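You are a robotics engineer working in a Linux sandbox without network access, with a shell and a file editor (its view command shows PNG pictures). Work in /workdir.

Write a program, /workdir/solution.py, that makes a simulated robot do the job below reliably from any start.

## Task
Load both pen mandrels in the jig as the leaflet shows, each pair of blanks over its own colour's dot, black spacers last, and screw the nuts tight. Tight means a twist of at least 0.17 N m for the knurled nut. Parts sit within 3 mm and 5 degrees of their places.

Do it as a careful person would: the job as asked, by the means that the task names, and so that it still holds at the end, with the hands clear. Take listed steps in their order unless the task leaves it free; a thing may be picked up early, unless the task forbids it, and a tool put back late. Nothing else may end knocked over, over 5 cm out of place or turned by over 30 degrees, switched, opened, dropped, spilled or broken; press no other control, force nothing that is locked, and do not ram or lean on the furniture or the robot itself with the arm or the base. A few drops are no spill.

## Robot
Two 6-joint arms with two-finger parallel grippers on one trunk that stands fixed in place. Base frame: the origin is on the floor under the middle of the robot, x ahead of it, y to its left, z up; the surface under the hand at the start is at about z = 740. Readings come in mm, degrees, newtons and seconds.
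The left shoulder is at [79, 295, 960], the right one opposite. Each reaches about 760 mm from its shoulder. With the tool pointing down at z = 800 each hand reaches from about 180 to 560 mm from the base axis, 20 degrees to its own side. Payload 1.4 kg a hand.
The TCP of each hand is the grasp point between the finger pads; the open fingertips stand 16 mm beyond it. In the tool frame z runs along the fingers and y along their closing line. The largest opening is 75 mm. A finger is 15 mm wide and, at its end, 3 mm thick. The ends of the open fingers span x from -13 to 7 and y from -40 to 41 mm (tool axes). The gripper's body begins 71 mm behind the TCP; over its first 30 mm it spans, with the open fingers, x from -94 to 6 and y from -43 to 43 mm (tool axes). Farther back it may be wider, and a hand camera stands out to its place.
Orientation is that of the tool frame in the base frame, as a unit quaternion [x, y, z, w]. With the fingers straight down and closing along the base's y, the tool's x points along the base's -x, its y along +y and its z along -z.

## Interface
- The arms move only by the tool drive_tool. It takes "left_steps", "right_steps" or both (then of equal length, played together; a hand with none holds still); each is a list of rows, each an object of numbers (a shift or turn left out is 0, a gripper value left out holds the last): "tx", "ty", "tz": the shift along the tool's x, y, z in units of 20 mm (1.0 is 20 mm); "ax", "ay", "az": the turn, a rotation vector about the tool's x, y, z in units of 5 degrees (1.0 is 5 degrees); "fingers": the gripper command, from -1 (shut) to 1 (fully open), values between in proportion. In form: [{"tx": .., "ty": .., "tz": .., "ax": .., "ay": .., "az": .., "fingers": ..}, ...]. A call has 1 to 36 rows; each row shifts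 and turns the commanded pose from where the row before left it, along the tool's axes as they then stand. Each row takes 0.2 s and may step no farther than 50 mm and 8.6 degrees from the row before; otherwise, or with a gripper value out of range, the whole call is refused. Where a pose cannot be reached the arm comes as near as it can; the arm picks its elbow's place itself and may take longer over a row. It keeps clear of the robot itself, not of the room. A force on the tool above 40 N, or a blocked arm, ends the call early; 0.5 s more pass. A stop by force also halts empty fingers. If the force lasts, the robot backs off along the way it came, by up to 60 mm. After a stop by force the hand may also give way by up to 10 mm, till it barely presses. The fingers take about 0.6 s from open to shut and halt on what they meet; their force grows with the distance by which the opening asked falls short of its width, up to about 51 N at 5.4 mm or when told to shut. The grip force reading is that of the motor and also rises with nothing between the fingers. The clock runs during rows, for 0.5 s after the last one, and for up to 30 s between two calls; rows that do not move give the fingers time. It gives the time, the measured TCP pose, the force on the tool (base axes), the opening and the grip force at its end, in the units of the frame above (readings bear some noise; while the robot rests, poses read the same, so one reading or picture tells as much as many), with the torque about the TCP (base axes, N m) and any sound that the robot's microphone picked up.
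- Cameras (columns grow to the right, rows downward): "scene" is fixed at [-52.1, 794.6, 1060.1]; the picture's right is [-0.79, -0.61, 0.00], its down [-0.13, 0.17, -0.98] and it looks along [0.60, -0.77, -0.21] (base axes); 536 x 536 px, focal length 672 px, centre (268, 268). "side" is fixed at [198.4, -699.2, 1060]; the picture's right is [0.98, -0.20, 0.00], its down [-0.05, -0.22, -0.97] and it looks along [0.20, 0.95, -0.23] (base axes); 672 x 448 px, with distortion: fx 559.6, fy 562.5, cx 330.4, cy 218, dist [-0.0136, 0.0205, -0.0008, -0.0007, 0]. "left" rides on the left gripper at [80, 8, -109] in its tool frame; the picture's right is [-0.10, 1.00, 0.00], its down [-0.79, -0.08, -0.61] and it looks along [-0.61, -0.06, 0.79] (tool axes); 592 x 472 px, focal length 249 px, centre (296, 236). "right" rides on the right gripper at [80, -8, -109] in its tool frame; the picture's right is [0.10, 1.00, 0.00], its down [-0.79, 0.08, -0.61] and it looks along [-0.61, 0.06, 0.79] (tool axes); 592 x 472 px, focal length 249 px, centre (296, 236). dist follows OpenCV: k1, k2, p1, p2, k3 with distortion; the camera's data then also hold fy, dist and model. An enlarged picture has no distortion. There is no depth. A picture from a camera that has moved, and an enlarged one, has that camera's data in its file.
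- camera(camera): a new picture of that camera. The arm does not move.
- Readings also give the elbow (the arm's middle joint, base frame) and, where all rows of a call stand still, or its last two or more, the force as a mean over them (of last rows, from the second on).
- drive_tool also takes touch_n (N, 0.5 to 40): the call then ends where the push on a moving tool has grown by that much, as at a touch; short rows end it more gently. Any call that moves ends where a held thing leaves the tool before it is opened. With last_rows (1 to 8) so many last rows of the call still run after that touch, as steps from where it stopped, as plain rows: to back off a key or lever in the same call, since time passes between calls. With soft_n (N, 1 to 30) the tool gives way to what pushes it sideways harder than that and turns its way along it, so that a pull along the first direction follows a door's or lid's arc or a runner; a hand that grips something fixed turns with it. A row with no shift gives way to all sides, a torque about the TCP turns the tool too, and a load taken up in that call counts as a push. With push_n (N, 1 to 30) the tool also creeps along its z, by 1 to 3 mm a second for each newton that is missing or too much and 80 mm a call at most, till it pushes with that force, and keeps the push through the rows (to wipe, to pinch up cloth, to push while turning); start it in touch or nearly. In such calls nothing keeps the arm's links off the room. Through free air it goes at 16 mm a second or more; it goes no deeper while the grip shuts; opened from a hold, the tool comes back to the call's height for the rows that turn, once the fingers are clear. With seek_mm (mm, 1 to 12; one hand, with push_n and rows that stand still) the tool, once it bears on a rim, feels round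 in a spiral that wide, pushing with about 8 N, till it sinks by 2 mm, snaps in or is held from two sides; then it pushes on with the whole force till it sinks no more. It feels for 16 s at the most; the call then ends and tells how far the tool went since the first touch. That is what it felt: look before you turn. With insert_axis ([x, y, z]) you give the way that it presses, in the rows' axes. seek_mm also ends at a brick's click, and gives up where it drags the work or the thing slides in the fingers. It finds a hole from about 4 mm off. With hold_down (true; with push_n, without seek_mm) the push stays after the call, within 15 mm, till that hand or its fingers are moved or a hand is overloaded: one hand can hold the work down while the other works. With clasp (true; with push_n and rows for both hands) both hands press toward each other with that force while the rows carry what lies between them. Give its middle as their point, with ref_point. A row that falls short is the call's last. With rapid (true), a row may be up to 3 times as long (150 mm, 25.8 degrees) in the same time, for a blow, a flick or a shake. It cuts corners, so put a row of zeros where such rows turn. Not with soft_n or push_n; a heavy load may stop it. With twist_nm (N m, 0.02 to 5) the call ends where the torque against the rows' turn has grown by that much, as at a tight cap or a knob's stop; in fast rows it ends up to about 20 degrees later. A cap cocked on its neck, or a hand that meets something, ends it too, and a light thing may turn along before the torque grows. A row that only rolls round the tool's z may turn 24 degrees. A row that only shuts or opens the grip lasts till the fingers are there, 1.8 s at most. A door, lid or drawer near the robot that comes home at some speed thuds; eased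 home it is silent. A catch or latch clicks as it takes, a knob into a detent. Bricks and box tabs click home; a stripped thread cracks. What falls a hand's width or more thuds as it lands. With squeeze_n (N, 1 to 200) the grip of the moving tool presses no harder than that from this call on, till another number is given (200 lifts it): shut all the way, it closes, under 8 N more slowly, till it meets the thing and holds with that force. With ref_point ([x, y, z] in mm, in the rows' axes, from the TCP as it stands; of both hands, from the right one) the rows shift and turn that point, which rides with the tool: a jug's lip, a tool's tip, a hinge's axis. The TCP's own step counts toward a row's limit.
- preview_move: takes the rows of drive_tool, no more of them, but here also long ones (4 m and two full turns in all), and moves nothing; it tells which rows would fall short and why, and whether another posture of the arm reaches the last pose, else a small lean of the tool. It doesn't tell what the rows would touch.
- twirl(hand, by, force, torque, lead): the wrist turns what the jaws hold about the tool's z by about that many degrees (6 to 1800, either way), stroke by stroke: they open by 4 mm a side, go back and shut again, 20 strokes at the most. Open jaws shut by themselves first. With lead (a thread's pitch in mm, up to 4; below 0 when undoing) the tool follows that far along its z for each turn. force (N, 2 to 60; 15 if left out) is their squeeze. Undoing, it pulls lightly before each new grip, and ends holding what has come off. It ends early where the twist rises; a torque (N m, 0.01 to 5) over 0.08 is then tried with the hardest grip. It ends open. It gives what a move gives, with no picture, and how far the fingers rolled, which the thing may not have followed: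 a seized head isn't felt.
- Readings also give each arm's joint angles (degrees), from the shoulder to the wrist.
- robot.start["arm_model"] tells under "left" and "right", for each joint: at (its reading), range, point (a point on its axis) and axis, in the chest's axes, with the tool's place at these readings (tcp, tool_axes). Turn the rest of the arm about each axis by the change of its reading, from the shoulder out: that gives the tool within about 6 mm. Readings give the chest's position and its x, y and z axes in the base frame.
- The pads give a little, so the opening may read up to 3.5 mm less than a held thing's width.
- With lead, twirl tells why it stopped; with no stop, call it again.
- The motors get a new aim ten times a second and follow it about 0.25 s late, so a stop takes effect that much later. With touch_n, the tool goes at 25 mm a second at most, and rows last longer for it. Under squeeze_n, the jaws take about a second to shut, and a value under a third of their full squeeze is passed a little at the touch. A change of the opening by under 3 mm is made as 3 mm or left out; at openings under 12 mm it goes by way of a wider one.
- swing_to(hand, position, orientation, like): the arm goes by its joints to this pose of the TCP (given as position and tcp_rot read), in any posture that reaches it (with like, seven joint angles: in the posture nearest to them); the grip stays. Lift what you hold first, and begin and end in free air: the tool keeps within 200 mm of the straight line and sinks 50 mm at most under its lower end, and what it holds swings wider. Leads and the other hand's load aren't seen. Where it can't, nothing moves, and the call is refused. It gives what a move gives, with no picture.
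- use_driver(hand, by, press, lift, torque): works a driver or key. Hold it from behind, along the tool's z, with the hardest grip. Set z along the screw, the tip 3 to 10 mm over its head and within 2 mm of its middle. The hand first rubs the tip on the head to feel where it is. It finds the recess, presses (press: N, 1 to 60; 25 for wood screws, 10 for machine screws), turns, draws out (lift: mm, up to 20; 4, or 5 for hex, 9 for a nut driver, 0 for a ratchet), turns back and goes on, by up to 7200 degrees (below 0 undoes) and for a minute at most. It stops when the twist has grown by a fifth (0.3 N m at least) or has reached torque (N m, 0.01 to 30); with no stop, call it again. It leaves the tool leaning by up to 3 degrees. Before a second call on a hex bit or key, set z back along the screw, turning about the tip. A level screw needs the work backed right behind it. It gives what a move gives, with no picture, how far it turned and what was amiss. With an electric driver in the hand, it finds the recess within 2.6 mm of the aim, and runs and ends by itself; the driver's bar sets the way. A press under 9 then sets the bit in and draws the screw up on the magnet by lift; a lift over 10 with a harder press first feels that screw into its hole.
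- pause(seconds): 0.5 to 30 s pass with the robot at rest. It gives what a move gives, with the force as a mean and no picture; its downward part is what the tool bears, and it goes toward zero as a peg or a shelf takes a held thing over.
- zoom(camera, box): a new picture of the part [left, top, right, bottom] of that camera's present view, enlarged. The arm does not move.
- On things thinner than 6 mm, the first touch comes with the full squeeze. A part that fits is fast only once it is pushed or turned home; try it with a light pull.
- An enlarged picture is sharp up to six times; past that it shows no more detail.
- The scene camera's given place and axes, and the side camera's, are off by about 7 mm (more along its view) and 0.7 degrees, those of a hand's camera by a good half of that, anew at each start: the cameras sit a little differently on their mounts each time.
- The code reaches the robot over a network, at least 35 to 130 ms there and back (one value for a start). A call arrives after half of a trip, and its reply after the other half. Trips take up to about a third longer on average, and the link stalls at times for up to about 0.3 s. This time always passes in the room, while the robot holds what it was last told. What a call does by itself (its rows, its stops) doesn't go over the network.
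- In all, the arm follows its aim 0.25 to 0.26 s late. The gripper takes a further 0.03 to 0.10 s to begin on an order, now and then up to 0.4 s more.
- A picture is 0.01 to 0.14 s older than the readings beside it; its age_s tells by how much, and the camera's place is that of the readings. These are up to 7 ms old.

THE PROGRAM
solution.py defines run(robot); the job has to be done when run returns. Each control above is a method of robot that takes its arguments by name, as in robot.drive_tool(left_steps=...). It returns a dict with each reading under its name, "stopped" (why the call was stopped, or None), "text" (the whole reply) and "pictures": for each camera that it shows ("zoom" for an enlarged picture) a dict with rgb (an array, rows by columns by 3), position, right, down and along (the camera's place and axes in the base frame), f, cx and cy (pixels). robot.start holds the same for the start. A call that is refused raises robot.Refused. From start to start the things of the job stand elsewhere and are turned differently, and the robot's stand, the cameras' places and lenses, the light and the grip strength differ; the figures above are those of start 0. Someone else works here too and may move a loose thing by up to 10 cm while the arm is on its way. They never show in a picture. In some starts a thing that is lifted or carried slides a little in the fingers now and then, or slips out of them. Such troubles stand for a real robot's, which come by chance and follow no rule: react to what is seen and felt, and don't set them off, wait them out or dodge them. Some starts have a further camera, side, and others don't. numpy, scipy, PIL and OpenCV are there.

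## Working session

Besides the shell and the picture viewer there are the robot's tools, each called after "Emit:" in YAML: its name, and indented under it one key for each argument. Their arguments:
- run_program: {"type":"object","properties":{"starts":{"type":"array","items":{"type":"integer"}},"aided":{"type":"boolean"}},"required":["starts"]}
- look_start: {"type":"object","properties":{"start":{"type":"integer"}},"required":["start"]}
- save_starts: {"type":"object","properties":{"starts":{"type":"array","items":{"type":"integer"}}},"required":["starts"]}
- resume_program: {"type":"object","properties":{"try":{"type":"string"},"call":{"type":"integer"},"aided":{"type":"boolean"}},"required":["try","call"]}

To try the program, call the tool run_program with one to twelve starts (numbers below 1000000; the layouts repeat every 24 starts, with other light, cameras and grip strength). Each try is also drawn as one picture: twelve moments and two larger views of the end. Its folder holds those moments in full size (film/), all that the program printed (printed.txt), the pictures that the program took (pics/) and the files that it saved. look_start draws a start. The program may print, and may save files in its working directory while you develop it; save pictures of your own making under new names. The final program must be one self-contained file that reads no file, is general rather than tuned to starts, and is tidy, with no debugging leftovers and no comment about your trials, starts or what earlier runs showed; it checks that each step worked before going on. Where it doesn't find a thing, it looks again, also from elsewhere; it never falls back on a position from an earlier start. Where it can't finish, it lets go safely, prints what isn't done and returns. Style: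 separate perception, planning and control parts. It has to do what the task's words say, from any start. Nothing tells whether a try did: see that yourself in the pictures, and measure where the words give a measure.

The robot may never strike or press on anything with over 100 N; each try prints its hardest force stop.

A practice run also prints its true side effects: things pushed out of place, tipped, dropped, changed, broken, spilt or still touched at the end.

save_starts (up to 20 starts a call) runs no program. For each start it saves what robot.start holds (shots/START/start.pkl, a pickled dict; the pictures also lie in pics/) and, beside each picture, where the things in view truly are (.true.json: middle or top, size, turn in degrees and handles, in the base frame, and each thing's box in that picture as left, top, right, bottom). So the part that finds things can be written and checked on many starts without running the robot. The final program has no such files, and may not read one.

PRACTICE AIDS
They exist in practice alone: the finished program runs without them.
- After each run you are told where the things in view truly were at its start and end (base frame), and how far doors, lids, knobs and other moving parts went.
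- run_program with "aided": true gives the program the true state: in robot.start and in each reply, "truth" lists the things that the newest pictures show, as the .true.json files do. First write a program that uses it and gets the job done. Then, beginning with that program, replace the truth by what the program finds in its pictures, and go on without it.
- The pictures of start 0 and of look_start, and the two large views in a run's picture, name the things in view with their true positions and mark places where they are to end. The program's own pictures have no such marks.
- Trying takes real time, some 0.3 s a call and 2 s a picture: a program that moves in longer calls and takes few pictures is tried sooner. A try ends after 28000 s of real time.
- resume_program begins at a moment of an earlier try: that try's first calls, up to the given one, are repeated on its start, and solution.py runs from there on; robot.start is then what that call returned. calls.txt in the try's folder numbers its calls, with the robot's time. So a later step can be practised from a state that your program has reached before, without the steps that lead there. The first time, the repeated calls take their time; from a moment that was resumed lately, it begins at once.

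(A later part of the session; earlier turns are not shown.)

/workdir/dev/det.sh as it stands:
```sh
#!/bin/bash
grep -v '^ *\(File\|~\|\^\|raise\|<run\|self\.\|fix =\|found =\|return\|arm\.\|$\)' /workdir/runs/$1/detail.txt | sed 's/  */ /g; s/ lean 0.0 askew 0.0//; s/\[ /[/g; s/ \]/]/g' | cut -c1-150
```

```bash
cd /workdir; sed -n 350,700p src/b_perception.py
```

```text
                                   (slope.T * trust) @ gap - moved / spread ** 2)
        moved += step
        body = body.moved(step[:3], step[3:])
    return body


def slide(body, view, radius, scales=(1.0,), turns=((0, 0, 0),), detail=1):
    """Search radius pixels round the body's place in one view; scales move it along the line of sight."""
    steps = np.arange(-int(radius), int(radius) + 1)
    shifts = np.stack(np.meshgrid(steps, steps), -1).reshape(-1, 2).astype(np.float32)
    middle = view.project(body.middle)
    best = replace(body, score=-1.0)
    for turn in turns:
        trial = body.moved(0.0, turn)
        pixels, normals = view.trace(*contour(trial, view.eye, detail))
        for scale in scales:
            tried = (middle + (pixels - middle) * scale).astype(np.float32) + shifts[:, None]
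            scores = view.edges.agreement(tried, normals.astype(np.float32)).mean(1)
            k = scores.argmax()
            if scores[k] > best.score:
                place = view.eye + view.ray(middle + shifts[k]) * view.depth(body.middle) / scale
                best = replace(trial.moved(place - body.middle), score=float(scores[k]))
    return best


def locate(body, view, radius, turning=(0, 0, 0), farther=0.03, tipping=0.0):
    """Find a body in a close view: within radius mm, a turn either way and a share of its distance."""
    depth, turning = view.depth(body.middle), np.array(turning, float)
    turns = np.outer(evenly(np.linalg.norm(turning), 3.0), unit(turning))
    thread = body.kind == "mandrel" and (body.pivot or 0) > MANDREL - THREAD
    coarse = view.reduced(min(1.0, (6.0 if thread else 2.5) * depth / view.focal))
    rough = slide(body, coarse, radius * coarse.focal / depth, 1 + evenly(farther, 0.015 if thread else 0.03), turns, 2)
    spread = [3, 3, 3, *np.maximum(np.abs(turning) / 2, [tipping, tipping, 0])]
    first = fit(rough, [coarse], spread, (2, 2), 2)
    ray = (first.middle - view.eye) / view.depth(first.middle)
    starts = [first] + [first.moved(view.eye + ray * (depth + change) - first.middle) for change in (-2.5, 0, 2.5)]
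    sides, rise = ((-0.4, 0.4), PITCH) if thread else ((0.0,), 0.5)
    best = replace(first, score=-1.0)
    for _ in range(4):                                   # a fit may lock onto a chamfer, or a thread's wrong turn
        found = [fit(start, [view], spread, (3, 2, 2) if thread else (4, 3, 2, 2), 3) for start in starts]
        for trial in found:
            trial.score = match(trial, view, 3, 0.5) or 0.0
        before, best = best.score, max(found + [best], key=lambda trial: trial.score)
        if best.score < before + 0.015:
            break
        starts = [best.moved(view.axes @ [side, up * rise, 0] + ray * change) for side, up, change
                  in product(sides, (-1, 0, 1), (-2.2, 2.2) if thread else (-2.5, 0, 2.5))]
    return best


@dataclass
class Fix:
    """A body as one look found it; its place is less sure along the line of sight than across it."""
    body: Body
    sight: np.ndarray
    along: float = 1.0
    view: View = None

    def weight(self, blur):
        """blur is how far the hand's readings may have strayed since the look."""
        across, along = 0.12 ** 2 + blur ** 2, self.along ** 2 + blur ** 2
        return np.eye(3) / across + np.outer(self.sight, self.sight) * (1 / along - 1 / across)


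def combined(fixes, blur=0.8):
    """The body of the last fix, moved to the place that fits them all."""
    weights = np.array([fix.weight(blur * (fix is not fixes[-1])) for fix in fixes])
    places = np.array([fix.body.middle for fix in fixes])
    trust = np.ones(len(fixes))
    for _ in range(4):
        place = np.linalg.solve(np.einsum("n,nij->ij", trust, weights), np.einsum("n,nij,nj->i", trust, weights, places))
        trust = 1 / (1 + np.einsum("ni,nij,nj->n", places - place, weights, places - place) / 5)
    return fixes[-1].body.moved(place - places[-1])


# ---- Colours ---------------------------------------------------------------------------

def tint(colour):
    """Brightness, yellowness and purpleness of a colour given as logarithms over the table's."""
    red, green, blue = np.moveaxis(colour, -1, 0)
    return (red + green + blue) / 3, (red + green) / 2 - blue, (red + blue) / 2 - green


def table_colour(view):
    """The commonest pale, plain colour in the view."""
    colour = view.edges.colour[::6, ::6].reshape(-1, 3)
    light, yellow, purple = tint(colour)
    plain = np.linalg.norm(view.edges.direction[::6, ::6], axis=-1).ravel() < 0.3
    pale = plain & (light > np.percentile(light, 90) - 0.45) & (yellow < 0.4) & (np.abs(purple) < 0.15)
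    return np.median(colour[pale] if pale.sum() > 20 else colour, 0)


def colour_of(body, view):
    """The tint of a part against the table round it."""
    radius, height = PARTS[body.kind]
    toward = bearing(body.local(view.eye))
    inside = np.vstack([arc((radius + BORE_MOUTH) / 2, height, 10)]
                       + [arc(radius * 0.9, height * z, 5, toward, 55) for z in (0.3, 0.5, 0.7)])
    pixels = view.project(body.point(inside[:, :3]))
    shown = view.open_at(pixels)
    own = np.median(sample(view.edges.colour, pixels[shown] if shown.any() else pixels), 0)
    table = table_colour(view)
    rim = view.project(body.at + np.vstack([arc(radius + gap, 0, 16)[:, :3] for gap in (5, 11)]))
    around = sample(view.edges.colour, rim)
    light, yellow, purple = tint(around - table)
    bare = (light > -0.6) & (np.abs(yellow) < 0.17) & (np.abs(purple) < 0.08)
    return (*tint(own - (np.median(around[bare], 0) if bare.sum() > 5 else table)), bare.mean())


def kinds_for(light, yellow, purple):
    if yellow > 0.38 and purple < 0.05:
        return ("brass", "nut", "yellow")
    if purple > 0.17 and yellow < 0.2:
        return ("purple",)
    if abs(purple) < 0.14 and -0.25 < yellow < 0.33:
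        return ("spacer",) if light < -0.8 else ("steel",)
    return ()


# ---- Finding the loose parts -----------------------------------------------------------

def ring_kernel(radius):
    """Weights that sum up the edge directions round a circle."""
    half = int(radius + 2)
    x, y = np.meshgrid(*[np.arange(-half, half + 1.0)] * 2)
    band = np.maximum(0, 1 - np.abs(np.hypot(x, y) - radius) / 1.2)
    angle = 2 * np.arctan2(y, x)
    return [(band * wave(angle) / band.sum()).astype(np.float32) for wave in (np.cos, np.sin)]


def round_marks(view, height, cell=0.8, range_=520.0):
    """Pixels where a bore or a small round face may lie on a level plane."""
    border = np.stack(np.meshgrid(*[np.linspace(0, n, 24) for n in view.size]), -1).reshape(-1, 2)
    ground = view.at_height(border, height)
    ground = ground[level_distance(ground, view.eye) < range_]
    if len(ground) < 20:
        return np.zeros((0, 2))
    xs, ys = (np.arange(ground[:, k].min() - 10, ground[:, k].max() + 10, cell) for k in (0, 1))
    corner = np.array([xs[0], ys[0], height]) - view.eye
    lens = np.array([[view.focal, 0, view.centre[0]], [0, view.focal, view.centre[1]], [0, 0, 1]])
    warp = lens @ view.axes.T @ np.c_[[cell, 0, 0], [0, cell, 0], corner]
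    plan = cv2.warpPerspective(cv2.GaussianBlur(view.rgb, (0, 0), 0.6), warp, (len(xs), len(ys)),
                               flags=cv2.INTER_LINEAR | cv2.WARP_INVERSE_MAP,
                               borderMode=cv2.BORDER_REPLICATE)
    colour = np.log(plan.astype(np.float32) + 20)
    across, down = (cv2.Sobel(colour, -1, *order, scale=1 / 8) for order in ((1, 0), (0, 1)))
    add = np.ones((1, 3), np.float32)
    xx, yy, xy = (cv2.transform(p, add) for p in (across * across, down * down, across * down))
    total = xx + yy + view.edges.noise * 1.5
    cos, sin = (xx - yy) / total, 2 * xy / total

    def rings(*radii):
        return np.max([cv2.filter2D(cos, -1, a) + cv2.filter2D(sin, -1, b)
                       for a, b in (ring_kernel(r / cell) for r in radii)], 0)

    bore, rim = rings(3.4, 4.4), rings(6.3, 7.5)
    merit = np.maximum(np.maximum(bore, rim), 0.65 * (bore + rim))
    rows, columns = np.nonzero((merit > 0.5) & (merit == cv2.dilate(merit, np.ones((11, 11)))))
    order = np.argsort(-merit[rows, columns])[:70]
    places = np.c_[xs[columns], ys[rows], np.full(len(rows), height)][order]
    return view.project(places[view.shows(places) & (level_distance(places, view.eye) < range_)])


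def settle(body, view, slack=0.1):
    """Fit a part in one view, letting its distance vary by the share slack, and rate it."""
    distance = np.linalg.norm(body.middle - view.eye)
    spread = [slack * distance] * 3 + [0, 0, 20 if body.kind in BLANKS else 0]
    detail = 1 if view.focal / distance < 3 else 2
    body = fit(body, [view], spread, (3, 2, 2), detail)
    body.score = match(body, view, 1, 0.75) or 0.0
    *colour, bare = colour_of(body, view)
    if body.kind not in kinds_for(*colour) or bare < 0.3:
        body.score = 0.0
    return body


def find_parts(view, least=0.6):
    """The parts that stand on the table in this view."""
    table, found = table_colour(view), []
    for pixel in round_marks(view, TABLE + 12):
        face = view.project(view.at_height(pixel, TABLE + 12) + arc(5.8, 0, 12)[:, :3])
        light, yellow, purple = tint(np.median(sample(view.edges.colour, face), 0) - table)
        kinds = kinds_for(light, yellow, purple)
        if kinds == ("steel",):
            kinds += ("spacer",)
        if light > 0.1:                                  # a face that mirrors a lamp
            kinds = ("steel", "brass", "nut")
        tried = []
        for kind in kinds:
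            height = PARTS[kind][1]
            body = Body(kind, view.at_height(pixel, TABLE + height) - height * UP)
            body = slide(body, view, 3, (0.92, 1.0, 1.08), np.outer(range(0, 90 if kind in BLANKS else 1, 10), UP))
            if body.score > least - 0.25:
                tried.append(settle(body, view))
        found += sorted(tried, key=lambda b: -b.score)[:1]
    kept = []
    for body in sorted(found, key=lambda b: -b.score):
        pixel = view.project(body.middle)
        place = view.at_height(pixel, TABLE + body.height / 2)
        scale = view.depth(place) / view.depth(body.middle)
        body.at = place - UP * body.height / 2
        if body.score > least and 0.8 < scale < 1.25 and all(
                level_distance(body.at, other.at) > 12 for other in kept):
            kept.append(body)
    return kept


# ---- Finding the jig and the mandrels --------------------------------------------------

def views_of(body, views):
    cuts = [view.cut(contour(body, view.eye)[0]) for view in views]
    return [cut for cut in cuts if cut is not None]


def confirm(body, views, spread, reaches=(6, 4, 3, 2)):
    """Fit a body to all views that show it, and rate it by the better half of them."""
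    cuts = views_of(body, views)
    body = fit(body, cuts, spread, reaches)
    scores = sorted(match(body, cut, 1, 0.3) or 0.0 for cut in cuts)
    body.score = float(np.mean(scores[len(scores) // 2:])) if scores else 0.0
    return body


def dots(view):
    """Places on the level of the jig's plate where the view shows a yellow or a purple dot."""
    _, yellow, purple = tint(view.edges.colour - table_colour(view))
    places = []
    for blobs in ((yellow > 0.75) & (purple < -0.2), (purple > 0.25) & (yellow < 0.1)):
        _, _, stats, pixels = cv2.connectedComponentsWithStats(blobs.astype(np.uint8))
        corners = view.at_height(pixels[1:, None] + [[0, 0], [1, 0], [0, 1]], TABLE + JIG_HEIGHT)
        cell = np.abs(np.cross(corners[:, 1] - corners[:, 0], corners[:, 2] - corners[:, 0])[:, 2])
        share = stats[1:, cv2.CC_STAT_AREA] * cell / (np.pi * DOT_RADIUS ** 2)
        places.append(corners[(share > 0.5) & (share < 1.7), 0])
    view.forget()
    return places


def find_jig(views):
    """The jig, with its y toward the purple dot; None if it is not seen."""
    tried = []
    for view in views:
        for yellow, purple in product(*dots(view)):
            if abs(level_distance(yellow, purple) - 2 * SOCKET_OFFSET) < 8:
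                for side in (1, -1):
                    axes = yawed(bearing(purple - yellow) - 90 * side)
                    at = (yellow + purple) / 2 + axes @ [DOT_OFFSET, 0, -JIG_HEIGHT]
                    jig = fit(Body("jig", at, axes), [view], [4, 4, 4, 0, 0, 3], (6, 4, 3, 2))
                    jig.score, jig.colours = match(jig, view, 1, 0.5) or 0.0, ("yellow", "purple")[::side]
                    tried.append(jig)
        view.forget()
    best = max(tried, key=lambda jig: jig.score, default=None)
    return confirm(best, views, [4, 4, 3, 0, 0, 3]) if best and best.score > 0.5 else None


def find_rods(views, count, cell=3.0):
    """The likeliest places of upright mandrels, voted for by the upright edges in the views."""
    xs, ys = np.arange(*AREA[0], cell), np.arange(*AREA[1], cell)
    grid = np.stack(np.meshgrid(xs, ys, [0.0], indexing="ij"), -1).reshape(-1, 3).astype(np.float32)
    votes, chances = np.zeros(len(grid)), np.zeros(len(grid))
    for view in views:
        blurred = cv2.GaussianBlur(view.edges.direction, (0, 0), 2.5)
        near = np.nonzero(view.shows(grid + (TABLE + 110) * UP))[0]
        for height in np.arange(90, 200, 12):
            pixels, normals = view.trace(grid[near] + (TABLE + height) * UP, UP)
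            shown, (x, y), seen = view.open_at(pixels), normals.T, sample(blurred, pixels)
            votes[near] += shown * np.clip(seen[:, 0] * (x * x - y * y) + 2 * seen[:, 1] * x * y, 0, 0.5)
            chances[near] += shown
        view.forget()
    merit = (votes / (chances + 8)).reshape(len(xs), len(ys))
    peaks = np.flatnonzero(merit == cv2.dilate(merit, np.ones((13, 13))))
    return grid[peaks[np.argsort(-merit.ravel()[peaks])[:count]]]


def find_mandrels(views):
    """The two mandrels and their rack; None if they are not seen."""
    rods = [confirm(Body("mandrel", place + (TABLE + RACK_SEAT) * UP), views, [3, 3, 0, 0, 0, 0])
            for place in find_rods(views, 6)]
    pairs = [(a, b) for a, b in combinations(rods, 2)
             if abs(level_distance(a.at, b.at) - RACK_PITCH) < 7 and min(a.score, b.score) > 0.4]
    if not pairs:
        return None
    a, b = max(pairs, key=lambda pair: pair[0].score + pair[1].score)
    axes = yawed(bearing(b.at - a.at))
    return replace(a, axes=axes), replace(b, axes=axes), Body("rack", (a.at + b.at) / 2 - RACK_SEAT * UP, axes)


# ---- Other things on the table ---------------------------------------------------------

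def find_clutter(views, explained, cell=4.0):
    """Circles (place, radius) over the large patches that no view shows as bare table."""
    xs, ys = np.arange(AREA[0][0] + 60, AREA[0][1], cell), np.arange(*AREA[1], cell)
    cells = np.stack(np.meshgrid(xs, ys, TABLE, indexing="ij"), -1)[:, :, 0]
    seen, bare = np.zeros(cells.shape[:2], bool), explained(cells)
    for view in views:
        pixels = view.project(cells)
        shown = (view.shows(cells) & (pixels[..., 1] < 0.8 * view.size[1])
                 & (level_distance(cells, view.eye) < 2.5 * (view.eye[2] - TABLE)))
        light, yellow, purple = tint(sample(view.edges.colour, pixels) - table_colour(view))
        seen |= shown
        bare |= shown & (light > -0.55) & (np.abs(yellow) < 0.17) & (np.abs(purple) < 0.08)
        view.forget()
    covered = cv2.medianBlur((seen & ~bare).astype(np.uint8), 5)
    depth, circles = cv2.distanceTransform(np.pad(covered, 1), cv2.DIST_L2, 5)[1:-1, 1:-1] * cell, []
    while depth.max() > 18 and len(circles) < 14:
        index = np.unravel_index(depth.argmax(), depth.shape)
        circles.append((cells[index], depth[index]))
        depth[level_distance(cells, cells[index]) + depth < depth[index] + 14] = 0
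    return circles


# ---- The hand's own fingertips ---------------------------------------------------------

def find_fingertips(views, expected):
    """Pixels of the two dark fingertips, in views that differ only in what lies behind them."""
    grey = np.percentile([cv2.cvtColor(view.rgb, cv2.COLOR_RGB2GRAY) for view in views], 80, axis=0)
    tips = []
    for column, row in expected.astype(int):
        top, left = max(row - 60, 0), column - 70
        patch = grey[top:, left:column + 70]
        dark, light = np.percentile(patch, 3), np.median(patch)
        cover = np.clip((light - patch) / (light - dark) * 1.6 - 0.3, 0, 1)
        _, labels = cv2.connectedComponents((cover > 0.5).astype(np.uint8))
        finger = labels == np.bincount(labels[-1], minlength=2)[1:].argmax() + 1
        cover *= cv2.dilate(finger.astype(np.uint8), np.ones((3, 3)))
        if not 200 < cover.sum() < 6000:
            return None
        end = np.interp(30.0, cover.sum(1).cumsum(), np.arange(len(cover)) + 0.5)
        cap = cover[:int(end) + 6].sum(0)
        tips.append([left + cap @ np.arange(len(cap)) / cap.sum(), top + end])
    return np.array(tips)
```

```bash
cd /workdir; cat dev/x_full.py; cat dev/hooks.py; ls runs | tail -20; ls runs/036_start7 | head -30
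```

```text
VERBOSE[0]=0
_print=print
def print(*a,**k):
    with open('detail.txt','a') as f: _print(*a,file=f,**k)
    if not str(a[0]).startswith('  '): _print(*a,**k)
_take,_screw,_step,_review=Job.take,Worker.screw_down,Job.step,Survey.review
def take(s,T):
    r=T.arm.robot; print('  >',T.body.kind,T.body.at[:2].round(),T.arm.side[0],'tilt',T.grip.tilt,'lean',T.grip.lean,'askew',T.grip.askew,'az',T.taking,T.leaving,'cost %.1f'%T.cost,T.goal.at[:2] if isinstance(T.goal,Body) else T.goal.colour,'call',r.n,'see',SEEN[0],'t %.0f'%r.t); _take(s,T)
def screw_down(s,*a):
    r=s.arm.robot; print('  > screw',s.arm.side[0],a[1].tilt,a[2],'call',r.n,'see',SEEN[0],'t %.0f'%r.t); _screw(s,*a)
SETB=[0]
def step(s):
    try: _step(s)
    except (Trouble,Hopeless):
        SETB[0]+=1; r=s.arms[0].robot; print('   !%d'%SETB[0],' '.join(f.name for f in traceback.extract_tb(__import__('sys').exc_info()[2])[2:]),'call',r.n,'see',SEEN[0],'gap',[a.gap for a in s.arms]); snap(r,'setback%d'%SETB[0]); raise
def review(s,*a):
    try: _review(s,*a)
    finally:
        print('   review',len(s.shots),[(b.kind,b.at[:2].round()) for b in s.world.loose(*PARTS)]); dump(s.shots,'review%d.pkl'%SETB[0])
Job.take,Worker.screw_down,Job.step,Survey.review=take,screw_down,step,review
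_run=run
def run(robot):
    robot=Counter(robot); J=[]; init=Job.__init__; t=time.time()
    def keep(s,*a): J.append(s); init(s,*a)
    Job.__init__=keep
    try: _run(robot)
    except Exception: print(traceback.format_exc()[-900:])
    snap(robot,'end')
    dump(J[0],'job.pkl'); dump([l for l in LOG if l[0]!='see'],'log.pkl')
    for l in LOG:
        if l[0]=='see': l[4].rgb=np.ascontiguousarray(l[4].rgb)
    dump([l for l in LOG if l[0]=='see'],'sees.pkl')
    print('calls',robot.n,'t %.0f'%robot.t,'real %.0f'%(time.time()-t),[len(s.bodies) for s in J[0].world.stacks],[s.tight for s in J[0].world.stacks])
import pickle, os, time, io, glob, traceback, json
from PIL import Image
np.set_printoptions(precision=2,suppress=True,linewidth=200)
class Counter:
    def __init__(s,robot): s.__dict__.update(robot=robot,n=0,start=robot.start,Refused=robot.Refused,t=robot.start['time_s'],truth=robot.start.get('truth'),last=robot.start)
    def __getattr__(s,k):
        f=getattr(s.robot,k)
        def g(*a,**kw):
            s.n+=1; r=f(*a,**kw); s.t=r.get('time_s',s.t)
            if 'left_position' in r:
                s.last=r; h='left' if 'left_steps' in kw or kw.get('hand')=='left' else 'right'; rows=kw.get(h+'_steps',())
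                if k!='camera': open('readings.txt','a').write('%d %.1f %s %s n%d %s p%s F%s T%s gap %.1f g %.0f %s %s\n'%(s.n,s.t,k[:5],h[0],len(rows),{a:b for a,b in kw.items() if a in('rapid','twist_nm','squeeze_n','touch_n','soft_n','push_n')} or '',np.round(r[h+'_position'],1),np.round(r[h+'_wrist_force'],0),np.round(r[h+'_torque'],2),r[h+'_finger_gap'],r[h+'_gripper_force'],r.get('stopped') or '',{a:b for a,b in r.items() if not a.startswith(('left','right','chest')) and a not in('text','pictures','time_s','stopped','truth')} or ''))
            if any('out of reach' in q for q in r) or 'short' in r.get('text',''): open('readings.txt','a').write('TEXT '+r['text'][:900].replace('\n',' | ')+'\n')
            if r.get('truth'): s.truth=r['truth']
            return r
        return g
NAMES=('Fix','Body','View','Shot','Chain','World','Arm','Survey','Job','Transfer','Grip','Stack','Worker','Lookout')
class P(pickle.Pickler):
    def persistent_id(s,o):
        if type(o).__name__=='Counter': return 'robot'
        if type(o).__name__=='function' and o.__name__ in globals(): return o.__name__
        if isinstance(o,type) and o.__name__ in NAMES : return o.__name__
    def reducer_override(s,o):
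        if type(o).__name__ in NAMES and not isinstance(o,type):
            import copyreg
            d={k:v for k,v in o.__dict__.items() if k!='edges'}
            if 'rgb' in d: d['rgb']=cv2.imencode('.png',d['rgb'])[1].tobytes()
            return copyreg._reconstructor,(type(o),object,None),d
        return NotImplemented
def dump(o,name):
    with open(name,'wb') as f: P(f).dump(o)
def undump(name,robot=None):
    class U(pickle.Unpickler):
        def persistent_load(s,k): return robot if k=='robot' else globals()[k]
    def setstate(s,d):
        s.__dict__.update(d)
        if isinstance(s.rgb,bytes): s.rgb=cv2.imdecode(np.frombuffer(s.rgb,np.uint8),-1)
    View.__setstate__=setstate
    return U(open(name,'rb')).load()
VERBOSE=[1]; LOG=[]; SEEN=[0]
def _wrap():
    global locate
    g,t,l=Arm.glide,Arm.tap,locate
    def glide(s,way,*a,**k):
        b=s.joints; g(s,way,*a,**k); LOG.append(('glide',s.side,b,np.array(way),s.aim,s.joints,s.chain.loads(s.joints),s.load.kind if s.load else None,s.bias(s.joints)))
    def tap(s,w):
        b=s.joints; st=s.stiction.copy(); t(s,w); LOG.append(('tap',s.side,b,w,st,s.joints,s.chain.loads(b),s.load.kind if s.load else None,s.bias(s.joints)))
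    def loc(body,view,*a,**k):
        f=l(body,view,*a,**k)
        if os.getcwd().count('/runs/') or os.path.exists('pics'):
            img=view.rgb.copy()
            for u in view.project(contour(f,view.eye,3)[0]):
                if np.abs(u).max()<1e4: cv2.circle(img,tuple(np.round(u*8).astype(int)),6,(0,255,0),-1,cv2.LINE_AA,3)
            img=np.ascontiguousarray(img[::-1,::-1]); cv2.putText(img,'%s %.2f'%(f.kind,f.score),(5,460),0,.7,(255,0,0),2)
            if VERBOSE[0]: print('  see',SEEN[0]+1,f.kind,f.middle-body.middle,turn_of(f.axes@body.axes.T).round(1),'%.2f'%f.score)
            SEEN[0]+=1; Image.fromarray(img).save('see_%03d.jpg'%SEEN[0],quality=88); v=copy(view); v.forget(); LOG.append(('see',SEEN[0],body,f,v,a,k))
        return f
    Arm.glide,Arm.tap,locate=glide,tap,loc
_wrap()
def snap(robot,name,cam='scene',box=None):
    p=(robot.zoom(camera=cam,box=box)['pictures']['zoom'] if box else robot.camera(camera=cam)['pictures'][cam]); Image.fromarray(np.asarray(p['rgb'])).save(name+'.png')
def resumed(robot,path):
    """state saved by an earlier try"""
    robot=Counter(robot); return robot,undump('/workdir/runs/'+path,robot)
def draw(view,pts,col=(0,255,0),img=None,k=1):
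    img=cv2.resize(view.rgb,None,fx=k,fy=k,interpolation=cv2.INTER_CUBIC) if img is None else img
    for u in (view.project(pts)+.5)*k-.5:
        if np.abs(u).max()<1e4: cv2.circle(img,tuple(np.round(u*8).astype(int)),6,col,-1,cv2.LINE_AA,3)
    return img
034_start0
034_start1
034_start2
034_start3
035_start1
035_start2
035_start3
035_start5
036_start10
036_start11
036_start12
036_start13
036_start14
036_start15
036_start16
036_start4
036_start6
036_start7
036_start8
036_start9
calls.txt
detail.txt
end.png
film
film.png
job.pkl
log.pkl
pics
printed.txt
readings.txt
review20.pkl
see_001.jpg
see_002.jpg
see_003.jpg
see_004.jpg
see_005.jpg
see_006.jpg
see_007.jpg
see_008.jpg
see_009.jpg
see_010.jpg
see_011.jpg
see_012.jpg
see_013.jpg
see_014.jpg
see_015.jpg
see_016.jpg
see_017.jpg
see_018.jpg
see_019.jpg
```

```bash
cd /workdir; for s in 7 9; do echo "=== $s"; dev/det.sh 036_start$s | head -60; done
```

```text
=== 7
 > mandrel [419. 209.] l tilt 62 az 180.0 300.0 cost 5.6 yellow call 95 see 0 t 227
 load [-1.6 0. -1.2] [0.6 1.7 -0.] 0.85
 load [0.4 -1. 0.4] [-1.2 -0.7 0.] 0.79
 > mandrel [490. 213.] l tilt 62 az 180.0 300.0 cost 5.5 purple call 131 see 7 t 294
 load [-0.2 -0.2 1.] [0.6 0.8 -0.] 0.75
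Trying again: the mandrel is not seen in the hand.
 load [-11.3 -8.7 -3.3] [1.4 -0.7 -0.] 0.44
 !1 deliver insert_mandrel look call 251 see 41 gap [19.7, 75.0]
Setback: the mandrel is not seen where it should be.
 > steel [557. -220.] r tilt 45 az 10.0 40.0 cost 4.9 purple call 254 see 41 t 455
 pick [0.02 0.47 0.78]
 load [-0.2 0.4 -0.2] [0. -0.1 -0.] 0.60
Trying again: the mandrel is not seen where it should be.
Trying again: the mandrel is not seen where it should be.
 !2 deliver thread_part engage look call 287 see 49 gap [31.6, 11.6]
Setback: the mandrel is not seen where it should be.
 load [0.1 -0. -0.] [-0. 0. 0.] 0.63
 > steel [275. -72.] l tilt 45 az 300.0 320.0 cost 4.9 purple call 297 see 51 t 530
 pick [0.79 -0.03 1.88]
 load [-0.7 -0.2 0.6] [0. 0. -0.] 0.67
Trying again: the mandrel is not seen where it should be.
Trying again: the mandrel is not seen where it should be.
 !3 deliver thread_part engage look call 323 see 57 gap [11.7, 24.7]
Setback: the mandrel is not seen where it should be.
 load [-0.5 0.5 0.1] [0. 0. -0.] 0.67
 > steel [557. -220.] r tilt 45 az 10.0 30.0 cost 4.9 yellow call 333 see 59 t 599
 pick [0.68 -0.39 1.44]
 load [0.9 0. -0.1] [-0. -0. -0.] 0.52
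 load [0.3 0.2 -0.1] [0. 0. -0.] 0.58
 engage -0.4 [0.05 0.27 -8.51] [-0.2 0. -0.1 -0.5 -0.1 0.3 0.1]
 apart 0.6
 lowered 112 of 166 [-0.8 1.2 2.]
 seated 0.62 [-0.09 0.69 1.14] yaw 19
 > steel [277. -74.] l tilt 45 az 300.0 290.0 cost 5.3 purple call 384 see 73 t 677
 pick [-1.05 1.88 -0.77]
 load [-0.6 -0.3 0.6] [0.1 0.1 -0.] 0.59
Trying again: the mandrel is not seen where it should be.
Trying again: the mandrel is not seen where it should be.
 !4 deliver thread_part engage look call 409 see 79 gap [11.2, 27.4]
Setback: the mandrel is not seen where it should be.
 load [0.5 -1.3 -1.8] [0. -0. -0.] 0.54
 > steel [287. -21.] r tilt 45 az 50.0 10.0 cost 5.3 purple call 420 see 81 t 748
 pick [2.19 0.27 2.63]
 load [-0.2 -0. -0.2] [-0. 0. -0.] 0.68
Trying again: the mandrel is not seen where it should be.
Trying again: the mandrel is not seen where it should be.
 !5 deliver thread_part engage look call 449 see 88 gap [25.3, 12.1]
Setback: the mandrel is not seen where it should be.
 load [-0.3 0. 0.] [0. 0. -0.] 0.68
 > steel [278. -76.] l tilt 45 az 300.0 350.0 cost 5.3 purple call 460 see 90 t 826
 pick [0.95 -1.41 1.32]
 load [-1. 0.2 -0.] [0. -0. -0.] 0.65
Trying again: the mandrel is not seen where it should be.
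Trying again: the mandrel is not seen where it should be.
 !6 deliver thread_part engage look call 485 see 96 gap [11.2, 25.0]
Setback: the mandrel is not seen where it should be.
 load [-0.4 0.3 0.1] [0.1 0. 0.] 0.66
 > steel [280. -78.] l tilt 45 az 300.0 260.0 cost 5.9 purple call 495 see 98 t 897
 pick [-0.76 2.43 -1.1]
 load [-1.3 0.3 -0.1] [0. 0. -0.] 0.71
=== 9
 > mandrel [480. 208.] l tilt 62 az 340.0 340.0 cost 5.4 purple call 73 see 0 t 162
 load [-29.2 9.9 -43.] [9.2 24.1 -0.3] 0.48
 !1 take take take_mandrel lift open send call 99 see 15 gap [16.5, 75.0]
Setback: the left arm was stopped: out of reach.
 > mandrel [548. 209.] l tilt 62 az 10.0 310.0 cost 5.5 purple call 102 see 15 t 202
 !2 take take take_mandrel look call 106 see 16 gap [28.4, 75.0]
Setback: the mandrel is not seen where it should be.
 > mandrel [548. 209.] l tilt 57 az 320.0 320.0 cost 6.2 purple call 109 see 16 t 214
 !3 take take take_mandrel straight glide glide drive send call 115 see 17 gap [30.6, 75.0]
Setback: the left arm was stopped: stopped in row 9 (left hand): the force on the tool passed its limit at 43 N (the readings are from after the stop)
 > mandrel [548. 209.] l tilt 62 az 40.0 340.0 cost 6.6 purple call 118 see 17 t 232
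 !4 take take take_mandrel travel follow glide glide drive send call 122 see 17 gap [29.6, 75.0]
Setback: the left arm was stopped: stopped in row 15 (left hand): the force on the tool passed its limit at 42 N (the readings are from after the stop
 > mandrel [548. 209.] l tilt 57 az 280.0 340.0 cost 7.2 purple call 125 see 17 t 244
 load [-0.6 0.9 0.5] [0.2 -0.1 -0.1] 0.63
 load [-0.7 0.2 -0.2] [0.3 0.8 -0.1] 0.64
 !5 call 155 see 24 gap [20.6, 75.0]
The job is not done: no hand can get at the next part.
The purple side still lacks: steel, blank, brass, blank, steel, spacer, nut.
The yellow side still lacks: mandrel, steel, blank, brass, blank, steel, spacer, nut.
calls 160 t 307 real 206 [1, 0] [False, False]
```

```bash
cd /workdir; for s in 10 16; do echo "=== $s"; dev/det.sh 036_start$s | head -40; done; grep -h TEXT runs/036_start*/readings.txt | cut -c1-900 | head -8
```

```text
=== 10
 > spacer [638. 72.] l tilt 39 lean 0 askew 0.0 az 300.0 330.0 cost 10.7 [390. 40.] call 73 see 0 t 176
 pick [-0.57 0.79 -2.74]
 load [0.5 -0.8 -0.5] [-0.1 0. -0.1] 0.76
 load [0.2 -0.1 -0.2] [-0.1 0. -0.] 0.75
 > mandrel [539. 317.] l tilt 62 az 350.0 350.0 cost 5.2 purple call 128 see 7 t 273
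 load [0.8 0.3 1.3] [0.1 -0.2 -0.] 0.81
Trying again: the mandrel is not seen in the hand.
Trying again: the mandrel is not seen in the hand.
 !1 deliver insert_mandrel enter look_at_load find_load call 207 see 55 gap [3.7, 75.0]
Setback: the mandrel is not seen in the hand.
 load [8.7 -5.7 -49.2] [-3.7 -1. -0.1] 0.44
 > mandrel [539. 317.] l tilt 62 az 20.0 320.0 cost 5.5 purple call 244 see 68 t 402
 !2 take take take_mandrel look call 248 see 69 gap [29.4, 75.0]
Setback: the mandrel is not seen where it should be.
 > mandrel [539. 317.] l tilt 62 az 350.0 350.0 cost 5.8 yellow call 251 see 69 t 414
 !3 take take take_mandrel look call 255 see 70 gap [29.4, 75.0]
Setback: the mandrel is not seen where it should be.
 > mandrel [539. 317.] l tilt 62 az 50.0 350.0 cost 6.9 yellow call 258 see 70 t 426
 !4 take take take_mandrel look call 263 see 71 gap [29.4, 75.0]
Setback: the mandrel is not seen where it should be.
 > mandrel [539. 317.] l tilt 62 az 320.0 320.0 cost 7.3 purple call 266 see 71 t 443
 !5 take take take_mandrel look call 271 see 72 gap [29.4, 75.0]
Setback: the mandrel is not seen where it should be.
 > mandrel [539. 317.] l tilt 57 az 80.0 320.0 cost 7.8 purple call 274 see 72 t 462
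 !6 take take take_mandrel look call 279 see 73 gap [29.4, 75.0]
Setback: the mandrel is not seen where it should be.
 > mandrel [539. 317.] l tilt 62 az 20.0 320.0 cost 8.5 purple call 282 see 73 t 484
 !7 take take take_mandrel look call 287 see 74 gap [29.4, 75.0]
Setback: the mandrel is not seen where it should be.
 > mandrel [539. 317.] l tilt 62 az 290.0 350.0 cost 8.6 yellow call 290 see 74 t 505
 !8 take take take_mandrel look call 295 see 75 gap [29.4, 75.0]
Setback: the mandrel is not seen where it should be.
 > mandrel [539. 317.] l tilt 62 az 350.0 350.0 cost 8.8 yellow call 298 see 75 t 528
 !9 take take take_mandrel look call 303 see 76 gap [29.4, 75.0]
Setback: the mandrel is not seen where it should be.
 > mandrel [539. 317.] l tilt 62 az 50.0 350.0 cost 9.9 yellow call 306 see 76 t 548
 !10 take take take_mandrel look call 311 see 77 gap [29.4, 75.0]
Setback: the mandrel is not seen where it should be.
 > mandrel [539. 317.] l tilt 62 az 320.0 320.0 cost 10.3 purple call 314 see 77 t 566
 !11 take take take_mandrel look call 319 see 78 gap [29.4, 75.0]
=== 16
 > spacer [535. 220.] l tilt 39 lean -10 askew 0.0 az 300.0 340.0 cost 15.9 [410. 180.] call 72 see 0 t 170
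 pick [-2.33 -1.05 -2.5]
 load [1.6 -0.6 -0.1] [2.4 -4.1 -1.] 0.67
 load [0.6 -0.3 -0.2] [-0.1 -0.1 0.1] 0.80
 > mandrel [528. 362.] l tilt 62 az 180.0 0.0 cost 5.2 purple call 101 see 10 t 222
 load [1.5 0. 0.6] [0. -0.1 0.1] 0.88
 load [1. -0.2 -0.3] [0. 0.1 0.] 0.80
 > mandrel [595. 364.] l tilt 62 az 200.0 320.0 cost 5.5 yellow call 134 see 17 t 272
 load [0.8 0.1 1.2] [-0.1 0.2 0.1] 0.85
Trying again: the mandrel is not seen in the hand.
Trying again: the mandrel is not seen in the hand.
 !1 deliver insert_mandrel enter look_at_load find_load call 211 see 65 gap [5.9, 74.9]
Setback: the mandrel is not seen in the hand.
 !2 recover put_back enter look_at_load find_load call 228 see 78 gap [5.9, 74.9]
Setback: the mandrel is not seen in the hand.
 !3 recover put_back enter look_at_load find_load call 245 see 91 gap [5.5, 74.9]
Setback: the mandrel is not seen in the hand.
 !4 recover put_back enter look_at_load find_load call 262 see 104 gap [5.5, 74.9]
Setback: the mandrel is not seen in the hand.
 !5 recover put_back enter look_at_load find_load call 279 see 117 gap [5.5, 74.9]
Setback: the mandrel is not seen in the hand.
 !6 recover put_back enter look_at_load find_load call 296 see 130 gap [5.5, 74.9]
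Setback: the mandrel is not seen in the hand.
 !7 recover put_back enter look_at_load find_load call 313 see 143 gap [5.5, 74.9]
Setback: the mandrel is not seen in the hand.
 !8 recover put_back enter look_at_load find_load call 330 see 156 gap [5.5, 74.9]
Setback: the mandrel is not seen in the hand.
 !9 recover put_back enter look_at_load find_load call 347 see 169 gap [5.5, 74.9]
Setback: the mandrel is not seen in the hand.
 !10 recover put_back enter look_at_load find_load call 364 see 182 gap [5.5, 74.9]
Setback: the mandrel is not seen in the hand.
 !11 recover put_back enter look_at_load find_load call 381 see 195 gap [5.5, 74.9]
Setback: the mandrel is not seen in the hand.
 !12 recover put_back enter look_at_load find_load call 398 see 208 gap [5.5, 74.9]
Setback: the mandrel is not seen in the hand.
 !13 recover put_back enter look_at_load find_load call 415 see 221 gap [5.5, 74.9]
Setback: the mandrel is not seen in the hand.
 !14 recover put_back enter look_at_load find_load call 432 see 234 gap [5.5, 74.9]
Setback: the mandrel is not seen in the hand.
 !15 recover put_back enter look_at_load find_load call 449 see 247 gap [5.5, 74.9]
TEXT time_s: 226.9 | left_position: [122.1, 2.9, 1022.8] | left_tcp_rot: [0.031, 0.955, -0.089, 0.283] | left_wrist_force: [-0.7, 2.0, -1.6] | left_torque: [-0.03, 0.03, -0.03] | left_finger_gap: 74.9 | left_gripper_force: 0.1 | left_joint angles: [87.8, -4.7, 0.0, 101.0, 69.6, 121.7, 80.1] | left_elbow: [60.1, 302.0, 1222.7] | left hand out of reach, approached as far as the arm can: row 21 (row 21: the arm would meet the robot's body; short by 6.0 mm and 2.0 degrees) | right_position: [212.0, -561.5, 1059.8] | right_tcp_rot: [0.478, 0.857, -0.094, 0.164] | right_wrist_force: [-0.6, 1.7, -1.3] | right_torque: [-0.03, 0.02, -0.02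] | right_finger_gap: 74.9 | right_gripper_force: 0.0 | right_joint angles: [-59.8, -1.5, 0.0, 87.9, 71.7, 89.6, -1.5] | right_elbow: [67.1, -311.1, 1223.9] | left joints allow a turn about the tool's z of: [90.0, 0.0] | chest position: [0.1, -0.0, 959.9] | chest
TEXT time_s: 197.0 | left_position: [498.9, 191.3, 941.3] | left_tcp_rot: [0.153, 0.8, -0.104, 0.571] | left_wrist_force: [-0.6, 0.1, 0.0] | left_mean force: [-1.52, 0.16, 1.53] | left_torque: [-0.02, 0.02, -0.02] | left_finger_gap: 16.5 | left_gripper_force: 0.1 | left_joint angles: [10.6, 5.8, 0.0, 137.6, -34.1, 79.9, -4.0] | left_elbow: [105.7, 291.1, 1223.1] | left hand out of reach, approached as far as the arm can: row 1 (row 1: the arm can't take that pose from this posture; short by 0.0 mm and 4.0 degrees) | right_position: [195.7, -546.7, 1060.5] | right_tcp_rot: [0.472, 0.865, -0.102, 0.137] | right_wrist_force: [1.0, -0.4, -0.5] | right_mean force: [0.1, -0.35, -0.11] | right_torque: [0.0, -0.03, 0.0] | right_finger_gap: 75.0 | right_gripper_force: 0.0 | right_joint angles: [-59.7, -3.9, 0.0, 89.6, 74.7, 91.7, -2.9] | right_elbow: [61.0, -302.1, 1222.8] | left joints allow a t
```

```bash
cd /workdir; cat dev/mont.py; python3 dev/mont.py 6 320 runs/036_start7/see_0{08,09,10,11,12,13,14,15,16,17,18,19,26,27,28,29,30,39,40,41}.jpg runs/036_start7/setback1.png; sed -n '/^131 /,/^254 /p' runs/036_start7/readings.txt | cut -c1-170
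```

```text
import sys,glob
from PIL import Image, ImageDraw
cols=int(sys.argv[1]); w=int(sys.argv[2]); fs=sys.argv[3:]
ims=[Image.open(f).convert('RGB') for f in fs]
ims=[i.resize((w,round(i.size[1]*w/i.size[0])),Image.LANCZOS) for i in ims]
h=max(i.size[1] for i in ims); n=(len(ims)+cols-1)//cols
m=Image.new('RGB',(w*cols,h*n))
for k,i in enumerate(ims):
    ImageDraw.Draw(i).text((3,3),fs[k].split('/')[-1],fill=(0,255,0)); m.paste(i,((k%cols)*w,(k//cols)*h))
m.save('/tmp/a.png')
```

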